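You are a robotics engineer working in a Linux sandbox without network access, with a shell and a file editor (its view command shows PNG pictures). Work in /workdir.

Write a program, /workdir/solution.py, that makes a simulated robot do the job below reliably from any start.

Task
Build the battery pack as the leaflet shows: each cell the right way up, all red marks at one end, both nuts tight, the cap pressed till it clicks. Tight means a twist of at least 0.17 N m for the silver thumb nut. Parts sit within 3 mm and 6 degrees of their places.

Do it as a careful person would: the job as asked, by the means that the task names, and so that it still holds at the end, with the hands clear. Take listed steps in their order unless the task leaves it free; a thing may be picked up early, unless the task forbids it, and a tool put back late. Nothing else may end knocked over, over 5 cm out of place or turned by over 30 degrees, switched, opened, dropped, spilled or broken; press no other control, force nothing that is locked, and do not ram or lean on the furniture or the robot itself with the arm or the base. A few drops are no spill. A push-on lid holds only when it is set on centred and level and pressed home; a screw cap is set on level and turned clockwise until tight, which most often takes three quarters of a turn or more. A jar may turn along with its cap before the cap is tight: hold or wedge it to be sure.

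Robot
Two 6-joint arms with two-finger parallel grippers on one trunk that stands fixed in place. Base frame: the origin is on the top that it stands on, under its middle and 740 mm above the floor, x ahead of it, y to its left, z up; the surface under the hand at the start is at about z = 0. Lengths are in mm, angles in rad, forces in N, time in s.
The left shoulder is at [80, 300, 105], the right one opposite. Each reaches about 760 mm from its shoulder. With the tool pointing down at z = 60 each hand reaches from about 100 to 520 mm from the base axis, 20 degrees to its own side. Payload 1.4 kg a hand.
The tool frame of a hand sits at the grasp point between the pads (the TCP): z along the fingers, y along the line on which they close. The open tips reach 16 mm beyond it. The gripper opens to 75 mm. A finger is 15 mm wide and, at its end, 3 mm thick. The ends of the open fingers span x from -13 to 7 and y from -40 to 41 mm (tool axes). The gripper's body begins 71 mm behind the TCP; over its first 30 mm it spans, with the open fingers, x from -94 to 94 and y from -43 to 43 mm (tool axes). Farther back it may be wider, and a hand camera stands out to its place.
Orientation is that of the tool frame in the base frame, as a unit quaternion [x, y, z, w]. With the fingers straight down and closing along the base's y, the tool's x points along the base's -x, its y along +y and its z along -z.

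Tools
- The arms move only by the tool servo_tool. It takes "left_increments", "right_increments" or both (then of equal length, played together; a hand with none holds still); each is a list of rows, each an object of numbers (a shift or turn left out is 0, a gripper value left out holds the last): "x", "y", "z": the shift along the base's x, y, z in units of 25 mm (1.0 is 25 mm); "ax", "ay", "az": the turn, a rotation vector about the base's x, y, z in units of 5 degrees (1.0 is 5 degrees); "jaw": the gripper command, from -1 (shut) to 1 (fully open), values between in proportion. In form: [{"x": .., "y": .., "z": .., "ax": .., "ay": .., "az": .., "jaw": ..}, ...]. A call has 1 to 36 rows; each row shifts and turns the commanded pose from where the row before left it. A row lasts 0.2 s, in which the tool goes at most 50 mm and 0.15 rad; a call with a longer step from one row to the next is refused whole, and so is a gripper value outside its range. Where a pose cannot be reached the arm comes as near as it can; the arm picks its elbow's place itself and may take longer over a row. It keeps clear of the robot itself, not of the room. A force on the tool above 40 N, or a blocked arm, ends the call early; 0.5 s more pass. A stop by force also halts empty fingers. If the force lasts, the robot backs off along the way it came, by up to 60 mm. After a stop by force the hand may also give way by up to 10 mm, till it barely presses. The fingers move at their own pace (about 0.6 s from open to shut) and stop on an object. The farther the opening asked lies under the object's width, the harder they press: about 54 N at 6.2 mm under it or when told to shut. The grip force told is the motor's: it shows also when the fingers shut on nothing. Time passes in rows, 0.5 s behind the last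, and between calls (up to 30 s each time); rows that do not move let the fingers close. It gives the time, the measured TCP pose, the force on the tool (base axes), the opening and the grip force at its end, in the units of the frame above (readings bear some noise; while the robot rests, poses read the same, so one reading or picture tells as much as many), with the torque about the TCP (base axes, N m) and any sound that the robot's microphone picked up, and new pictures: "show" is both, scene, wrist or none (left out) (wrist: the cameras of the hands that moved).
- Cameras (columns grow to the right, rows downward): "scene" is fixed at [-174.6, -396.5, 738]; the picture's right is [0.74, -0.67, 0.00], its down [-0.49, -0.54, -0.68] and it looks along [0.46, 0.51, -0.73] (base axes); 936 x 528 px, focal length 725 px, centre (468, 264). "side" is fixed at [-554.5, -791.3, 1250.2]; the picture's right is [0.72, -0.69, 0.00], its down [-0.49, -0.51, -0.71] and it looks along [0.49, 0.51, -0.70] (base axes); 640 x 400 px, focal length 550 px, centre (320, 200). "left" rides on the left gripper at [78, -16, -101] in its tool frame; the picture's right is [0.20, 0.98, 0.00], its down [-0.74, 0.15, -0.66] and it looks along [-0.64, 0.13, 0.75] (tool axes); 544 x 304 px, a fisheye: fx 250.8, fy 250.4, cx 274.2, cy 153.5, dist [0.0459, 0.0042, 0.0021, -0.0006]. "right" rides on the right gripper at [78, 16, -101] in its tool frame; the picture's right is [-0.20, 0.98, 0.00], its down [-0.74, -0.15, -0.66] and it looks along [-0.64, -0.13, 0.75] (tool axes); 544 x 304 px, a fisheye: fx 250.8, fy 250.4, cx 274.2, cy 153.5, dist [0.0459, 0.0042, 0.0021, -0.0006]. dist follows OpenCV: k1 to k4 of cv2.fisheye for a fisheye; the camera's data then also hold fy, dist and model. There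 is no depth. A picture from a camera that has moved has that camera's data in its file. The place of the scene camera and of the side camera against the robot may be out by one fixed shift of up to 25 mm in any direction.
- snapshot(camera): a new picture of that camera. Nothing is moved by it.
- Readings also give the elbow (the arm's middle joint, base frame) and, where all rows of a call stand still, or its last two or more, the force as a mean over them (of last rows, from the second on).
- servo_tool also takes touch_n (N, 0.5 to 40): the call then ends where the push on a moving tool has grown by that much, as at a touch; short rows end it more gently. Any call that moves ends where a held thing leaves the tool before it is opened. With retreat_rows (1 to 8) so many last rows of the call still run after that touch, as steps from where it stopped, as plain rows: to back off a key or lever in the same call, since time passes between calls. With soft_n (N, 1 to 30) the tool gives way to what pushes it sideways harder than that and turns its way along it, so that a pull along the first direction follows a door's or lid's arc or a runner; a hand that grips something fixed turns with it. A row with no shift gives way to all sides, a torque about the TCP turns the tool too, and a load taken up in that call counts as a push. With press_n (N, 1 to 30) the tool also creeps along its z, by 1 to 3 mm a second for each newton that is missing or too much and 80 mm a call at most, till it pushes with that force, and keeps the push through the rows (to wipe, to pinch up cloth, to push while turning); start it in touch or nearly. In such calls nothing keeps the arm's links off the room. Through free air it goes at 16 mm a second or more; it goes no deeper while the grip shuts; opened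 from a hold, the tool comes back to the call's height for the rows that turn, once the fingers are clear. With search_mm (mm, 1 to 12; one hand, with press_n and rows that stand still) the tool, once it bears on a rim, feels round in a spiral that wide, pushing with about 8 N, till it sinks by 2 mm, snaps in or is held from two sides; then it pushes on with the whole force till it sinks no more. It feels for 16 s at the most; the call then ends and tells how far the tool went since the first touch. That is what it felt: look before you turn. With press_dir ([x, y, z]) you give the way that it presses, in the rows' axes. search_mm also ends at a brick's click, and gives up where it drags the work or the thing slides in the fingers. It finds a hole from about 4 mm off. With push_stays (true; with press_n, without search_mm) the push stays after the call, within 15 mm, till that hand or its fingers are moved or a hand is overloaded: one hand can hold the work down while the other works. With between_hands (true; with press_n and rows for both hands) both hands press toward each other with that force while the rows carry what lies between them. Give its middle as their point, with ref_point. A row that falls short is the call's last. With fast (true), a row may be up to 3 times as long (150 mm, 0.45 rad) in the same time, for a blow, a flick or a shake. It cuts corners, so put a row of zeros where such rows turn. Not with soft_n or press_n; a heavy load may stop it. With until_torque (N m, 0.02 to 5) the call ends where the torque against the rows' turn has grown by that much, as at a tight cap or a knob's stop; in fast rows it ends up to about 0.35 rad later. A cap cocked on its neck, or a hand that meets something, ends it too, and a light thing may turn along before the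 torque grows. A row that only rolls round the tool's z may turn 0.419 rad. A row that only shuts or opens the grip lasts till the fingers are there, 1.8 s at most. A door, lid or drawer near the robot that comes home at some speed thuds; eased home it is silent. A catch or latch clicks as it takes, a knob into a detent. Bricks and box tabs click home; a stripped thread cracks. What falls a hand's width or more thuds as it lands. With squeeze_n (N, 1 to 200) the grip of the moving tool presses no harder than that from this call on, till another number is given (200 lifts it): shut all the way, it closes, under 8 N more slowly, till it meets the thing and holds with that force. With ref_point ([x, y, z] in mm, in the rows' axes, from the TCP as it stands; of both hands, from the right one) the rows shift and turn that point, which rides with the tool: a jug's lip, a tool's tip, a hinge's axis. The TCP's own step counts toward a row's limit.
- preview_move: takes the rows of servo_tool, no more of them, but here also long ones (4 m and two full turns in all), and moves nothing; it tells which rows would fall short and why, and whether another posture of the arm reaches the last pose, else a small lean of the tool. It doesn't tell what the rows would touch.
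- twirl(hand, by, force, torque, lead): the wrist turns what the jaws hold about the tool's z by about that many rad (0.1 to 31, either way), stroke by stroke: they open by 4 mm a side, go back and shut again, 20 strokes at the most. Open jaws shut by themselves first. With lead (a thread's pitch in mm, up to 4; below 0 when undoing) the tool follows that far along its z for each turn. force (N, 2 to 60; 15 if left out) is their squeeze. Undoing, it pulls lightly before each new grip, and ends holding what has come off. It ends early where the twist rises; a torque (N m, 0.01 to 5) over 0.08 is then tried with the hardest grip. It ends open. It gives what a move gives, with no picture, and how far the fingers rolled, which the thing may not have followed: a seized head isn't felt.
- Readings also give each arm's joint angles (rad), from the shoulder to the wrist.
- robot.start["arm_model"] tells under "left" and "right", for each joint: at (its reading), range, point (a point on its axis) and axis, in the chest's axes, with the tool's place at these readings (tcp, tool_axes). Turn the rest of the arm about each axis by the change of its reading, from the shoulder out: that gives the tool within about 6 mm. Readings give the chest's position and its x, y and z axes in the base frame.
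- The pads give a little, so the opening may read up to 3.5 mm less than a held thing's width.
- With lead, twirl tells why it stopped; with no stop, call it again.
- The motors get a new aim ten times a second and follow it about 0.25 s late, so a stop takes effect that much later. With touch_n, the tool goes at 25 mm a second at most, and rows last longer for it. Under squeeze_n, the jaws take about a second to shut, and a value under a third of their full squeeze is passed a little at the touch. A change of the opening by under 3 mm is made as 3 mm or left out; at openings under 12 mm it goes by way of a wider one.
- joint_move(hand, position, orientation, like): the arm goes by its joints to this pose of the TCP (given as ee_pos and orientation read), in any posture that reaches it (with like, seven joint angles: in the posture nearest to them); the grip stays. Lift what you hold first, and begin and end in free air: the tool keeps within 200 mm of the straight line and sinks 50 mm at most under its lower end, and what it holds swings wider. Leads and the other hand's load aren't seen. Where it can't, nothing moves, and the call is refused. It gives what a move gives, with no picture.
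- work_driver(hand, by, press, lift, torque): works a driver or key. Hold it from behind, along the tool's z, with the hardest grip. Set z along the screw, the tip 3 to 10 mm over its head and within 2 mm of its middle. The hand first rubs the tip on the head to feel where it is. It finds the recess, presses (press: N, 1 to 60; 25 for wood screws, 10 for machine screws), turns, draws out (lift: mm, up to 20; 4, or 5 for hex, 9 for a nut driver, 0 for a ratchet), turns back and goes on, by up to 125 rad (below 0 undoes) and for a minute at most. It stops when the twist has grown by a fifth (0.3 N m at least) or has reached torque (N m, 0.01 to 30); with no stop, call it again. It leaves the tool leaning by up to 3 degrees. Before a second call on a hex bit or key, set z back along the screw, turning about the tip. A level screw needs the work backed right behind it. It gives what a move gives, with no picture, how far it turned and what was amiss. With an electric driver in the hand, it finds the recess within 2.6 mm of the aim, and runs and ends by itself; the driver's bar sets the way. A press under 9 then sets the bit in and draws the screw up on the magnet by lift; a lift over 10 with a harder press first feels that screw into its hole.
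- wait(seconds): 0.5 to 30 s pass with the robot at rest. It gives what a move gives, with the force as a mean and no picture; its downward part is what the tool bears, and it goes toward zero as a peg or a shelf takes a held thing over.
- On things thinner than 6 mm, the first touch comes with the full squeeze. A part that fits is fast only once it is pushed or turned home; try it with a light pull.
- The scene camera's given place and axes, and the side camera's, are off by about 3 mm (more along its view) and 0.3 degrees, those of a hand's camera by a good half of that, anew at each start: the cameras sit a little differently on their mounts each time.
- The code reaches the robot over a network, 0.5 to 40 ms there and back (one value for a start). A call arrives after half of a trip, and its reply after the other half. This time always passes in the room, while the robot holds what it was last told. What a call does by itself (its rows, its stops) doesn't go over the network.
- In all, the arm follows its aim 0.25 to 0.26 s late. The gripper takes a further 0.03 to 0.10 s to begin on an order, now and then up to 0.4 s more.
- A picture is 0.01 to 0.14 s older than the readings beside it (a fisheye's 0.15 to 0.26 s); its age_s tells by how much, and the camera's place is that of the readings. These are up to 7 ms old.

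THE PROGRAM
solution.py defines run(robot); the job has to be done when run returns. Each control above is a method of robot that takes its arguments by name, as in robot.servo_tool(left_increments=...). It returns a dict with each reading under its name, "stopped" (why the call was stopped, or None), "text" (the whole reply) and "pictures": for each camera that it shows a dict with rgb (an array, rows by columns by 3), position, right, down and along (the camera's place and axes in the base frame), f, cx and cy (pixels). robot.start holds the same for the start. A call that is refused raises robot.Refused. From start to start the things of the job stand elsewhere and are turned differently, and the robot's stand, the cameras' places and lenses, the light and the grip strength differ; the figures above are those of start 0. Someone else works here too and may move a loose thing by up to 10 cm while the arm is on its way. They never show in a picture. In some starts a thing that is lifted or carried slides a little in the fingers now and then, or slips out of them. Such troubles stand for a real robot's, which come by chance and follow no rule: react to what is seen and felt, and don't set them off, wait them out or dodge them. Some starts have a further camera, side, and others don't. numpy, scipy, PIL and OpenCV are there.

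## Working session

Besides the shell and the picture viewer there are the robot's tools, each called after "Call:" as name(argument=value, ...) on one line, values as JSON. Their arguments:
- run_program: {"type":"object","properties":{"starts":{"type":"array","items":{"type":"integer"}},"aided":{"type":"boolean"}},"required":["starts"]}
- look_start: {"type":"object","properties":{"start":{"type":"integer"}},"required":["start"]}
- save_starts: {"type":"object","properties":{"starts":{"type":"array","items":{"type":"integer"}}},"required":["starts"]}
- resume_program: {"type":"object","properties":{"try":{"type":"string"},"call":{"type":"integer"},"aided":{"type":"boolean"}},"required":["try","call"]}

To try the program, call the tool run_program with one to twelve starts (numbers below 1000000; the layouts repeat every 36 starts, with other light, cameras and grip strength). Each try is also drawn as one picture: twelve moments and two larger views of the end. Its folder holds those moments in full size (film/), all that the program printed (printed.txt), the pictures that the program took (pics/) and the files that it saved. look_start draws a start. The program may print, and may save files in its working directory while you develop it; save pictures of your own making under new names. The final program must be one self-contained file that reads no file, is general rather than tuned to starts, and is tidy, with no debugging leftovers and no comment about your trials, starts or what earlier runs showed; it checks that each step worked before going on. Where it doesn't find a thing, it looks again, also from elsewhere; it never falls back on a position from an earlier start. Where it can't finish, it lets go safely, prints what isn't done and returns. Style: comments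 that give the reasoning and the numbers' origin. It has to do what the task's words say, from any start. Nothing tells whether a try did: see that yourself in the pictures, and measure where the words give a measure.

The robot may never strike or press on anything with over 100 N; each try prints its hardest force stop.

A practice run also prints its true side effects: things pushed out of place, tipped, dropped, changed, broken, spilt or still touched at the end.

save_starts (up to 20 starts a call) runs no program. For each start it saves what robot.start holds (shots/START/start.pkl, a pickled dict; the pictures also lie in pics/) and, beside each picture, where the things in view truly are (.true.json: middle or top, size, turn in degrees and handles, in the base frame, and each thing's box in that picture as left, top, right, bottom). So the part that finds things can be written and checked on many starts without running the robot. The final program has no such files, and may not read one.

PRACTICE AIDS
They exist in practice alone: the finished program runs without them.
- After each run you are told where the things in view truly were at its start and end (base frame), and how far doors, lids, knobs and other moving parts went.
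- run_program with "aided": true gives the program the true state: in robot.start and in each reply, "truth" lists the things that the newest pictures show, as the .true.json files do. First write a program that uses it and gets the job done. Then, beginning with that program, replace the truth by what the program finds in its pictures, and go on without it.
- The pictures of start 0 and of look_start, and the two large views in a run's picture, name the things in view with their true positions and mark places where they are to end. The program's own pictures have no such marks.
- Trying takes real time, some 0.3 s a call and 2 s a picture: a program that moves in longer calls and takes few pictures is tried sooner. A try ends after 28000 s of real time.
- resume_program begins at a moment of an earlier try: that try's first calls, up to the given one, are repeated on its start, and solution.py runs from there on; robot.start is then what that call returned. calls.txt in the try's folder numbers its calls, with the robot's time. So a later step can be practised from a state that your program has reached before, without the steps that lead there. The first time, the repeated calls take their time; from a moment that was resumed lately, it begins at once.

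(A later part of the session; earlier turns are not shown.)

View /workdir/start0/pics/000_scene.png

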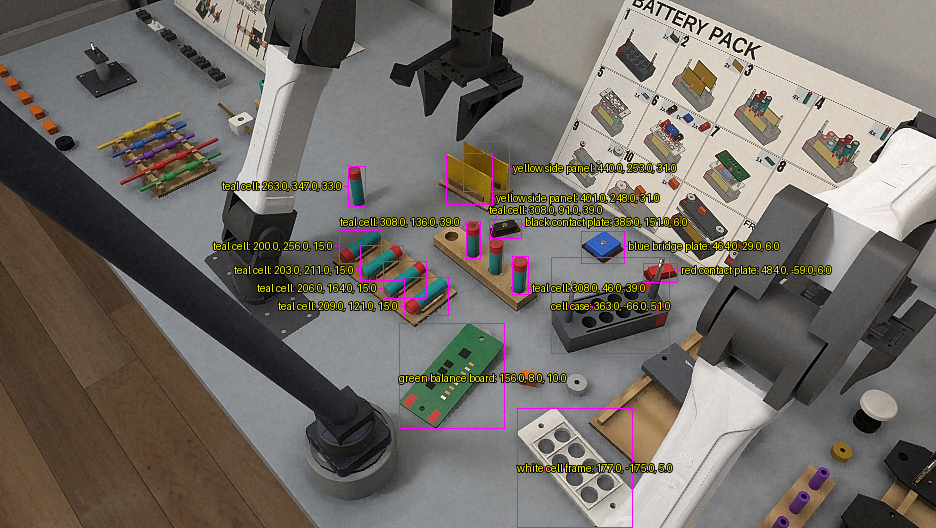

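```bash
cd /workdir && sed -n 480,1020p dev/final.py
```

```text
            yield np.array([x, y, z]) + r * out, np.cross(EZ, out), out

    def spot(self, x, y, z, r, colour, outside, count=8, lighter=0, up=1):
        for at, tangent, out in self.ring(x, y, z, r, count):
            self.edge(at, tangent, -out, up * EZ, FLAT, colour, outside, lighter)

    def bore(self, x, y, zs, r, colour, count=12, lighter=1):
        """A hole right through: the near rim and, through it, the far wall's end."""
        for near, far, up in ((zs[1], zs[0], EZ), (zs[0], zs[1], -EZ)):
            for at, tangent, out in self.ring(x, y, near, r, count):
                self.edge(at, tangent, out, up, -out, colour, lighter=lighter, crease=False)
                self.edge(at + (far - near) * EZ, tangent, up, -out, -up, colour, lighter=lighter,
                          crease=False, window=(x, y, near, r - 0.7))

    def cylinder(self, x, y, zs, r, colour, count=16, ends=(True, True), step=6, lighter=0, raised=False):
        (self.raised if raised else self.solids).append(prism(x, y, r, zs))
        self.tubes += [(x, y, z, r, COLOUR_NAMES.index(colour), lighter)
                       for z in np.linspace(zs[0] + 2, zs[1] - 2, max(2, int((zs[1] - zs[0]) / step)))]
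        for z, up, shown in zip(zs, (-EZ, EZ), ends):
            for at, tangent, out in self.ring(x, y, z, r, count) if shown else ():
                self.edge(at, tangent, -out, up, out, colour, lighter=lighter)
                self.edge(at, tangent, -up, out, up, colour, lighter=lighter, crease=False)

    def done(self):
        self.samples, self.tubes = np.array(self.samples), np.array(self.tubes).reshape(-1, 6)
        self.solids += self.raised
        self.skin = np.concatenate([s.skin(4) for s in self.solids])
        self.corners = np.concatenate([s.corners for s in self.solids])
        return self

    def facing(self, eye):
        """The samples that face an eye given in the part's axes, with the cylinders' outlines."""
        s = self.samples.copy()
        sight = unit(eye - s[:, :3])
        crease = (sight * s[:, 12:15]).sum(1) > 0.03
        keep = ((sight * s[:, 9:12]).sum(1) > 0.03) & (~crease | (s[:, 18] > 0))
        s[crease, 16], s[crease, 17] = s[crease, 15], 0
        through = s[:, :2] + sight[:, :2] * ((s[:, 21] - s[:, 2]) / (sight[:, 2] + 1e-9))[:, None]
        keep &= (s[:, 22] == 0) | (np.linalg.norm(through - s[:, 19:21], axis=1) < s[:, 22])
        out, t = [s[keep]], self.tubes
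        to = np.c_[eye[:2] - t[:, :2], np.zeros(len(t))]
        lean = (t[:, 3] / np.linalg.norm(to, axis=1))[:, None]
        for side in (1, -1):
            radial = unit(to) * lean + side * np.cross(EZ, unit(to)) * np.sqrt(np.abs(1 - lean ** 2))
            rows = np.zeros((len(t), s.shape[1]))
            rows[:, :3], rows[:, 5], rows[:, 6:9] = t[:, :3] + t[:, 3:4] * radial, 1, -radial
            rows[:, 15], rows[:, 17] = t[:, 4], t[:, 5]
            # Seen nearly end on, a glossy side mirrors what is behind it and shows no outline.
            out.append(rows[np.linalg.norm(to, axis=1) > 0.45 * np.abs(eye[2] - t[:, 2]) + t[:, 3]])
        s = np.concatenate(out)
        lifted = s[:, :3] + 1.5 * unit(eye - s[:, :3])
        return s[~hidden(eye, lifted, [(np.eye(4), solid) for solid in self.raised], -0.6)]


# The sizes below were measured in the hand cameras' pictures. A part's origin is the middle of its
# underside (a cell's: its middle, with the red end up) and the red marks lie toward -x.
LONG, WIDE = (-70, 70), (-29, 29)
CELL_HOLES = [(x, y) for x in (-36, -12, 12, 36) for y in (-12, 12)]
STUDS = (-60, 60)
CASE_TOP, SLEEVE_TOP, STUD_TOP, SLOT_Y = 30, 62, 103, 25.4
CELL_RADIUS, CELL_HALF, PLUG_X = 9, 32.5, -12


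def red_marks(shape, z, outside):
    for ys in ((13.5, 23.5), (-23.5, -13.5)):
        shape.patch((-68, -52), ys, z, "red", outside, step=3)


def case_shape():
    s = Shape()
    s.box(LONG, WIDE, (0, CASE_TOP), "dark", trim=6)
    red_marks(s, CASE_TOP, "dark")
    for x, y in CELL_HOLES:
        for at, tangent, out in s.ring(x, y, CASE_TOP, 9.5, 12):
            s.edge(at, tangent, out, EZ, FLAT, "dark", lighter=1)
    for x in STUDS:
        s.cylinder(x, 0, (CASE_TOP, SLEEVE_TOP), 5.5, "dark", ends=(False, False), raised=True)
        s.cylinder(x, 0, (SLEEVE_TOP, STUD_TOP), 3, "any", count=8, ends=(False, True), raised=True)
    return s.done()


def cell_shape():
    s = Shape()
    s.cylinder(0, 0, (-CELL_HALF, 19.5), CELL_RADIUS, "teal", ends=(False, False), step=4)
    for at, tangent, out in s.ring(0, 0, -CELL_HALF, CELL_RADIUS, 16):
        s.edge(at, tangent, EZ, out, -EZ, "teal", crease=False)
    s.spot(0, 0, -CELL_HALF, 6.7, "any", "any", count=14, up=-1)
    s.cylinder(0, 0, (19.5, 32), CELL_RADIUS, "red", ends=(False, True), step=3)
    for at, tangent, out in s.ring(0, 0, 19.5, CELL_RADIUS, 16):
        s.edge(at, tangent, EZ, out, FLAT, "red", "teal")
    s.spot(0, 0, CELL_HALF, 4, "any", "red", count=10)
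    return s.done()


def panel_shape():
    s = Shape()
    s.box((-45, 45), (-1, 1), (0, 50), "yellow", step=4, crease=False)
    return s.done()


def frame_shape():
    s = Shape()
    s.box(LONG, WIDE, (0, 5.3), "pale", trim=6, lighter=1)
    for x, y in CELL_HOLES:
        s.bore(x, y, (0, 5.3), 9.5, "pale")
    for x in STUDS:
        s.bore(x, 0, (0, 5.3), 3.3, "pale", count=10)
    return s.done()


def board_shape():
    s = Shape()
    s.box(LONG, WIDE, (0, 3.5), "green", step=5, trim=5, crease=False)
    red_marks(s, 3.5, "green")
    for x in STUDS:
        s.bore(x, 0, (0, 3.5), 3.3, "green", count=10, lighter=0)
    for x in (-30, -18, -6, 6):
        s.patch((x - 4.5, x + 4.5), (5.7, 16.3), 5, "dark", "green", step=3)
    s.patch((24, 36), (-2, 10), 5, "dark", "green", step=3)
    return s.done()


def cover_shape():
    s = Shape()
    s.box(LONG, WIDE, (0, 9), "dark", step=5, trim=6, raised=True)
    red_marks(s, 9, "dark")
    for x in STUDS:
        s.spot(x, 0, 9, 3.2, "dark", "dark", count=10, lighter=-1)
    s.box((PLUG_X - 7.8, PLUG_X + 7.8), (-3.8, 3.8), (9, 17.5), "brass", step=2.5, raised=True)
    return s.done()


def plate_shape(colour, half):
    s = Shape()
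    s.box((-half, half), (-22.5, 22.5), (0, 2.2), "copper", step=4, trim=3, raised=True, crease=False)
    s.box((2.5 - half, half - 2.5), (-16.7, 16.7), (2.2, 11.8), colour, step=4, raised=True)
    s.spot(0, 0, 12, 3.7, "brass", colour)
    return s.done()


def nut_shape():
    s = Shape()
    s.cylinder(0, 0, (2, 12), 12.3, "any", count=28, step=3)      # it mirrors, so it may look dark too
    for z, up in ((0, -1), (12, 1)):
        s.spot(0, 0, z, 3.2, "any", "any", count=12, lighter=-1, up=up)
    return s.done()


def cap_shape():
    s = Shape()
    s.box((-10.7, 10.7), (-6.5, 6.5), (0, 13.7), "orange", step=2.5)
    return s.done()


SHAPES = {"case": case_shape(), "cell": cell_shape(), "panel": panel_shape(), "frame": frame_shape(),
          "board": board_shape(), "cover": cover_shape(), "red plate": plate_shape("red", 10),
          "black plate": plate_shape("dark", 10), "blue plate": plate_shape("blue", 22),
          "nut": nut_shape(), "cap": cap_shape()}
SLABS = ("frame", "board", "cover")


@functools.lru_cache
def stacked(*places):
    """The case with slabs in their places. Fitted alone, a slab's edge may be taken for that of the next."""
    s = copy.copy(SHAPES["case"])
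    for place in sorted(places, key=lambda p: p.seat):
        more = SHAPES[place.kind].samples.copy()
        more[:, (2, 21)] += place.seat
        s.samples = np.r_[s.samples, more]
        s.raised = s.raised + [Solid(solid.corners + place.seat * EZ) for solid in SHAPES[place.kind].solids]
        if place.kind == "cover":       # the board's edge is as dark as the cover's, so no seam shows
            s.samples = s.samples[np.abs(s.samples[:, 2] - place.seat - 1) > 1.2]
            s.samples[s.samples[:, 15] == COLOUR_NAMES.index("green"), 15] = COLOUR_NAMES.index("any")
    return s


# ------------------------------------------------------ fitting to pictures

STEP = 0.5          # px between the samples of a profile across an edge
RACK = cuboid((-50, 50), (-50, 50), (0, 18))        # hides the foot of a standing cell or panel
GREY_IDS = [COLOUR_NAMES.index(name) for name in ("any", "dark", "pale")]


class Trace:
    """A shape's visible edges in one view, each with the picture's edges that lie across it."""

    def __init__(self, view, shape, M, blockers):
        eye = view.camera[:3, 3]
        s = shape.facing(carry(inv(M), eye))
        self.view = view
        at = carry(M, s[:, :3])
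        keep = view.inside(view.project(at)) & (carry(inv(view.camera), at)[:, 2] > 10)
        s, at = s[keep], at[keep]
        at = at + 2 * unit(eye - at)
        self.s = s[~hidden(eye, at, view.robot, 1.5) & ~hidden(eye, at, blockers, 0.3)]

    def lay(self, M):
        """Pixel, inward normal and the change across the edge for a twist of the part."""
        at, local = self.s[:, :3], inv(self.view.camera) @ M
        self.uv = self.view.pixels(carry(local, at))
        moves = np.stack([self.view.pixels(carry(local, at + 0.01 * e)) - self.uv for e in np.eye(3)], -1) / 0.01
        self.tangent = unit(np.einsum("nij,nj->ni", moves, self.s[:, 3:6]))
        normal = self.tangent[:, ::-1] * (-1, 1)
        across = np.einsum("ni,nij->nj", normal, moves)
        sign = np.sign((across * self.s[:, 6:9]).sum(1))[:, None]
        self.normal, across = normal * sign, across * sign
        self.J = np.c_[across, np.cross(at, across)]

    def scan(self, reach):
        """Offsets across each edge, and there the merit and exact place of any edge in the picture."""
        offsets = np.arange(-reach - 2, reach + 2.01, STEP)
        uv = self.uv[:, None] + offsets[:, None] * self.normal[:, None]
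        light = sum(sample(self.view.linear(), uv + t * self.tangent[:, None]) for t in (-1, 0, 1)) / 3

        def part(a, k):
            return a[:, 4 + k:a.shape[1] - 4 + k]

        slope = np.linalg.norm(part(light, 2) + part(light, 1) - part(light, -1) - part(light, -2), axis=2)
        contrast = part(light, 3) ** 0.4545 - part(light, -3) ** 0.4545
        merit = ramp(np.linalg.norm(contrast, axis=2), 0.06, 0.22)
        lighter = self.s[:, 17:18]
        merit *= (lighter == 0) | (lighter * contrast[..., 2] > 0)
        inner, outer = self.s[:, 15].astype(int), self.s[:, 16].astype(int)
        for k in set(inner) | set(outer):
            rows = (inner == k) | (outer == k)
            grade = sample(self.view.colour(COLOUR_NAMES[k]), uv[rows])
            within, without = part(grade, 4), part(grade, -4)
            own, beyond = (inner[rows] == k)[:, None], (outer[rows] == k)[:, None]
            # A coloured face must end at its outline; of a grey one that cannot be told.
            ends = own & (outer[rows] == 0)[:, None] & (k not in GREY_IDS)
            merit[rows] *= (np.where(own, np.minimum(1, 1.5 * within), 1)
                            * np.where(beyond, np.minimum(1, 0.2 + 1.5 * without), 1)
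                            * np.where(ends, 1 - 0.8 * without, 1))
        before, after = np.roll(slope, 1, 1), np.roll(slope, -1, 1)
        peak = (slope >= before) & (slope > after)
        peak[:, [0, -1]] = False
        exact = offsets[4:-4] + STEP * np.clip(0.5 * (before - after) / (before - 2 * slope + after - 1e-9), -1, 1)
        return merit * peak, exact


class Fit:
    """A part's pose as pictures show it, near a guess whose twist has the covariance `prior`."""

    def __init__(self, views, shape, guess, prior, blockers=(), blur=1.0):
        self.pose, self.information = guess, np.zeros((6, 6))
        self.quality = self.count = 0
        if shape in (SHAPES["cell"], SHAPES["panel"]) and tilt(guess) < 0.5:
            blockers = list(blockers) + [(shift(*guess[:2, 3]), RACK)]
        self.traces = [t for t in (Trace(v, shape, guess, blockers) for v in views) if len(t.s) >= 6]
        if not self.traces:
            return
        scatter = prior
        for _ in range(2):
            scatter = self.search(scatter, guess, prior)
        self.traces = [t for t in (Trace(v, shape, self.pose, blockers) for v in views) if len(t.s) >= 6]
        for width in (1.5, 0.9) if self.traces else ():
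            self.polish(guess, prior, width * blur)

    def lay(self):
        for trace in self.traces:
            trace.lay(self.pose)
        return np.concatenate([trace.J for trace in self.traces])

    def search(self, scatter, guess, prior):
        """Draws twists at random, keeps those that put the most edges on edges, and narrows in."""
        J = self.lay()
        reach = int(np.clip(3 * np.sqrt(np.mean((J @ scatter * J).sum(1))), 4, 26))
        peaks = np.concatenate([t.scan(reach)[0] for t in self.traces]).astype(np.float32)
        rows = RNG.permutation(len(J))[:260]
        J, peaks, start = J[rows], peaks[rows], log(inv(guess) @ self.pose)
        mean, cov, penalty = np.zeros(6), scatter, np.linalg.inv(prior)
        for _ in range(5):
            width = max(0.8, 0.3 * np.sqrt(np.mean((J @ cov * J).sum(1))))
            soft = cv2.GaussianBlur(peaks, (0, 0), width / STEP, sigmaY=0.01) * (width / STEP * 2.5)
            soft = np.pad(np.minimum(soft, 1), ((0, 0), (1, 1)))
            twists = mean + RNG.standard_normal((500, 6)) @ np.linalg.cholesky(cov + 1e-12 * np.eye(6)).T
            twists[0] = mean
            index = np.clip(np.rint((twists @ J.T + reach) / STEP).astype(int) + 1, 0, soft.shape[1] - 1)
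            total = twists + start
            score = soft[np.arange(len(J)), index].mean(1) - 0.004 * (total @ penalty * total).sum(1)
            best = twists[np.argsort(-score)[:25]]
            mean, cov = best[:12].mean(0), 0.8 * np.cov(best.T) + 0.2 * cov
        self.pose = self.pose @ exp(mean)
        return 0.85 * cov + 0.15 * scatter

    def polish(self, guess, prior, width):
        J = self.lay()
        merit, exact = (np.concatenate(a) for a in zip(*(t.scan(4) for t in self.traces)))
        pick = np.arange(len(J)), (merit * np.exp(-0.5 * (exact / (1.5 * width)) ** 2)).argmax(1)
        merit, offset = merit[pick], exact[pick]
        start, twist, penalty = log(inv(guess) @ self.pose), np.zeros(6), np.linalg.inv(prior)
        for _ in range(5):
            miss = offset - J @ twist
            weight = merit / (1 + (2 * miss / width) ** 2)
            # Neighbouring samples err alike, so each counts as if it were good to a pixel only.
            self.information = (J.T * weight) @ J
            twist = np.linalg.solve(self.information + penalty, (J.T * weight) @ offset - penalty @ start)
        self.pose = self.pose @ exp(twist)
        self.count, self.quality = len(J), float(np.mean(merit * (np.abs(offset - J @ twist) < 1.2 * width)))


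# ------------------------------------------------------------------ belief
# The joints are read at the motors. A link truly stands off its reading by a constant, by a sag
# under its load and by a wobble that changes as the arm moves. One Kalman filter holds these, the
# cameras' mounts and all parts, so that every picture betters all that it bears on.

WOBBLE = np.array([0.12, 0.12, 0.12, 0.15, 0.15, 0.15]) * DEG
ARM_BLOCKS = {"offset": np.full(6, 2 * DEG), "sag": np.array([0.01, 0.15, 0.2, 0.5, 0.5, 0.5]) * DEG,
              "wobble": WOBBLE, "mount": np.sqrt(np.diag(spread(1.5, 1.5, 1.5, 0.2, 0.2, 0.2))),
              "illusion": np.full(6, 0.01)}       # what all fits of a held part are out by alike


def fit_floor(shape, eye):
    """What a fit is out by however good it is. Light and blur make a part look some 0.2 mm larger or smaller,
    which puts a small one well off along the line of sight."""
    size = shape.solids[0].radius
    depth = np.r_[0.2 / size * eye, 0, 0, 0]
    return spread(0.12, 0.12, 0.2, 0.1 + 10 / size, 0.1 + 10 / size, 0.1) + np.outer(depth, depth)


class Thing:
    """A part. Its pose is given in its parent: the room (None), a hand, or the case."""

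    def __init__(self, kind, M, slot):
        self.kind, self.pose, self.slot = kind, M, slot
        self.parent = self.place = None

    @property
    def shape(self):
        return SHAPES[self.kind]


class Belief:
    def __init__(self, start):
        self.mounts = {hand: camera_mount(start, hand) for hand in HANDS}
        self.joints = {hand: read_joints(start, hand) for hand in HANDS}
        sigmas = np.tile(np.concatenate(list(ARM_BLOCKS.values())), 2)
        self.arms, self.cov = np.zeros(len(sigmas)), np.diag(sigmas ** 2)
        self.things, self.white = [], {}

    @staticmethod
    def block(hand, name):
        first = 6 * (len(ARM_BLOCKS) * HANDS.index(hand) + list(ARM_BLOCKS).index(name))
        return slice(first, first + 6)

    def error(self, hand, q):
        offset, sag, wobble = (self.arms[self.block(hand, name)] for name in ("offset", "sag", "wobble"))
        return offset + sag * gravity_torques(q, hand) + wobble

    def true_joints(self, hand, q=None):
        q = self.joints[hand] if q is None else q
        return q + self.error(hand, q)

    def mount(self, hand):
        return self.mounts[hand] @ exp(self.arms[self.block(hand, "mount")])

    def where(self, what):
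        """The true pose of the room, a hand's tool or a thing."""
        if what is None:
            return np.eye(4)
        return fk(self.true_joints(what), what) if what in HANDS else self.where(what.parent) @ what.pose

    def jacobian(self, what):
        """Its twist, in its own axes, for each unknown."""
        J = np.zeros((6, len(self.cov)))
        if what in HANDS:
            twists = joint_twists(self.true_joints(what), what)
            J[:, self.block(what, "offset")] = J[:, self.block(what, "wobble")] = twists
            J[:, self.block(what, "sag")] = twists * gravity_torques(self.joints[what], what)
        elif what is not None:
            J = adjoint(inv(what.pose)) @ self.jacobian(what.parent)
            J[:, what.slot] = np.eye(6)
        return J

    def camera_jacobian(self, hand):
        J = adjoint(inv(self.mount(hand))) @ self.jacobian(hand)
        J[:, self.block(hand, "mount")] = np.eye(6)
        return J

    def aim(self, view):
        """Tells a view where its camera and the robot stood."""
        joints = {hand: self.true_joints(hand, view.joints[hand]) for hand in HANDS}
        view.camera = fk(joints[view.hand], view.hand) @ self.mount(view.hand)
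        view.robot = [body for hand in HANDS
                      for body in arm_solids(joints[hand], hand, view.widths[hand], hand != view.hand)]
        view.white, view.unhidden = self.white.get(view.hand), None

    def follow(self, joints):
        """The arms have moved: each joint's wobble is forgotten over some degrees of its travel."""
        for hand in HANDS:
            travel = np.abs(joints[hand] - self.joints[hand])
            keep, rows = np.exp(-(travel + 0.3 * travel.max()) / (12 * DEG)), self.block(hand, "wobble")
            self.arms[rows] *= keep
            self.cov[rows] *= keep[:, None]
            self.cov[:, rows] *= keep
            self.cov[rows, rows] += np.diag((1 - keep ** 2) * WOBBLE ** 2)
        self.joints = dict(joints)

    def add(self, kind, M, cov):
        n = len(self.cov)
        self.cov = np.pad(self.cov, (0, 6))
        self.things.append(Thing(kind, M, slice(n, n + 6)))
        self.reset(self.things[-1], None, M, cov)
        return self.things[-1]

    def forget(self, thing):
        """A loose part has to be found anew. The case is kept, as the pack is sought near where it was."""
        if thing.kind != "case":
            self.things.remove(thing)

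    def reset(self, thing, parent, M, cov):
        thing.parent, thing.pose = parent, exp(log(M))      # rounding errors must not pile up
        self.cov[thing.slot] = self.cov[:, thing.slot] = 0
        self.cov[thing.slot, thing.slot] = cov

    def shake(self, thing, cov):
        self.cov[thing.slot, thing.slot] += cov

    def hand_to(self, thing, parent, cov):
        """Gives a thing another parent where it stands."""
        M = inv(self.where(parent)) @ self.where(thing)
        F = np.eye(len(self.cov))
        F[thing.slot] = self.jacobian(thing) - adjoint(inv(M)) @ self.jacobian(parent)
        self.cov = F @ self.cov @ F.T
        thing.parent, thing.pose = parent, M
        self.shake(thing, cov)

    def grasp(self, thing, hand, cov):
        self.hand_to(thing, hand, cov)
        rows = self.block(hand, "illusion")
        self.arms[rows] = self.cov[rows] = self.cov[:, rows] = 0
        self.cov[rows, rows] = fit_floor(thing.shape, (inv(thing.pose) @ self.mount(hand))[:3, 3])

    def correct(self, step):
        self.arms = self.arms + step[:len(self.arms)]
        for thing in self.things:
            thing.pose = thing.pose @ exp(step[thing.slot])

    def learn(self, J, miss, sigmas):
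        """Takes in that J times the unknowns' change is `miss`, give or take the sigmas."""
        gain = self.cov @ J.T @ np.linalg.inv(J @ self.cov @ J.T + np.diag(np.square(sigmas)))
        self.cov = self.cov - gain @ J @ self.cov
        self.cov = (self.cov + self.cov.T) / 2
        self.correct(gain @ miss)

    def rest(self, thing, z, sigma_z, sigma_tilt):
        """Takes in that a thing stands upright with its origin at this height."""
        M = self.where(thing)
        J = np.kron(np.eye(2), M[:3, :3]) @ self.jacobian(thing)
        self.learn(J[2:5], np.r_[z - M[2, 3], np.cross(M[:3, 2] * np.sign(M[2, 2]), EZ)[:2]],
                   (sigma_z, sigma_tilt * DEG, sigma_tilt * DEG))

    def touch(self, thing, under, z):
        """Takes in that a thing's origin is at this height in the axes of another."""
        M = inv(self.where(under)) @ self.where(thing)
        J = self.jacobian(thing) - adjoint(inv(M)) @ self.jacobian(under)
        self.learn(M[2:3, :3] @ J[:3], [z - M[2, 3]], [0.25])

    def family(self, parent):
        """The things that move with a hand or a thing, that thing included."""
        return [t for t in self.things if parent in (t, t.parent, getattr(t.parent, "parent", t))]

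    def bodies(self, but=()):
        return [(self.where(t), solid) for t in self.things if t not in but for solid in t.shape.solids]

    def outlook(self, thing):
        """The shape that a thing is fitted by, and the bodies that may hide it."""
        slabs = [t for t in self.things if t.parent is thing and t.place and t.kind in SLABS]
        return stacked(*(t.place for t in slabs)) if slabs else thing.shape, self.bodies(but=[thing, *slabs])

    def observe(self, view, thing, need=0.45, slacks=()):
        """Fits a thing in a view taken as the arms now stand, and takes the fit in if it is good. It may
        have shifted unseen by one of the slacks, but such a fit must be much better."""
        self.aim(view)
        M, (shape, blockers) = self.where(thing), self.outlook(thing)
        J = self.jacobian(thing) - adjoint(inv(M) @ view.camera) @ self.camera_jacobian(view.hand)
        floor = fit_floor(thing.shape, carry(inv(M), view.camera[:3, 3]))
        if thing.parent == view.hand:
            rows = self.block(view.hand, "illusion")
            M, J[:, rows], floor = M @ exp(self.arms[rows]), np.eye(6), 0.1 * floor
        merit, fit, cov = -1, None, None
        for k, slack in enumerate([0, *slacks]):
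            if merit + 0.1 * k < 0.85:
                wider = self.cov.copy()
                wider[thing.slot, thing.slot] += slack
                other = Fit([view], shape, M, J @ wider @ J.T + floor, blockers)
                worth = other.quality * (ramp(other.count, 10, 34) if k else 1) - 0.1 * k       # few edges fit anywhere
                if worth > merit:
                    merit, fit, cov = worth, other, wider
        fit.good = (fit.quality + merit) / 2 >= need and fit.count >= 14
        if fit.good:
            prior = J @ cov @ J.T + floor
            gain = cov @ J.T @ np.linalg.inv(prior)
            cov = cov - gain @ (prior - np.linalg.inv(np.linalg.inv(prior) + fit.information)) @ gain.T
            self.cov = (cov + cov.T) / 2
            self.correct(gain @ log(inv(M) @ fit.pose))
        return fit


# ------------------------------------------------------------------ survey

# The table as far as the arms reach it, in maps of 2 mm cells; a row is one x.
CELL = 2.0
MAP_X, MAP_Y = np.arange(-40, 680, CELL), np.arange(-720, 800, CELL)
MAP_XY = grid(MAP_X, MAP_Y).reshape(len(MAP_X), len(MAP_Y), 2)
IN_REACH = np.any([np.linalg.norm(MAP_XY - arm_base(hand)[:2], axis=-1) < 620 for hand in HANDS], 0)


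def map_window(view, reach=400):
    x, y = view.camera[:2, 3]
    return (slice(*np.searchsorted(MAP_X, (x - reach, x + reach))),
            slice(*np.searchsorted(MAP_Y, (y - reach, y + reach))))


def fill(image, points, value):
    """Paints the ground under some points into a map."""
    cells = (points[:, :2] - MAP_XY[0, 0])[:, ::-1] / CELL
    cv2.fillConvexPoly(image, cv2.convexHull(np.rint(cells).astype(np.int32)), value)


def map_pixels(view, z):
    """The window of the map that a view covers, its pixels at height z, and how well each is seen."""
    window = map_window(view)
    xy = MAP_XY[window]
    points = np.concatenate([xy, np.full(xy.shape[:2] + (1,), z)], -1)
    uv = view.project(points)
    steep = unit(view.camera[:3, 3] - points)[..., 2]
    return window, uv, (sample(view.free(), uv) > 0.99) * view.inside(uv) * ramp(steep, 0.6, 1) ** 2


def matched_rays(views):
    """Pairs of sight lines to the same speck, found in the pictures laid flat on the table."""
    sift, found = cv2.SIFT_create(500, contrastThreshold=0.03), []
    for view in views:
        window, uv, seen = map_pixels(view, 10)
        flat = sample(cv2.cvtColor(view.rgb, cv2.COLOR_RGB2GRAY), uv)
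        mask = cv2.erode((seen > 0).astype(np.uint8), np.ones((9, 9)))
        # Laid flat, all pictures are turned alike, so the specks need no angle.
        keys = [cv2.KeyPoint(*k, 0, 1, o) for *k, o in sorted({(*k.pt, k.size, k.octave)
                                                               for k in sift.detect(flat, mask)})]
        keys, codes = sift.compute(flat, keys)
```

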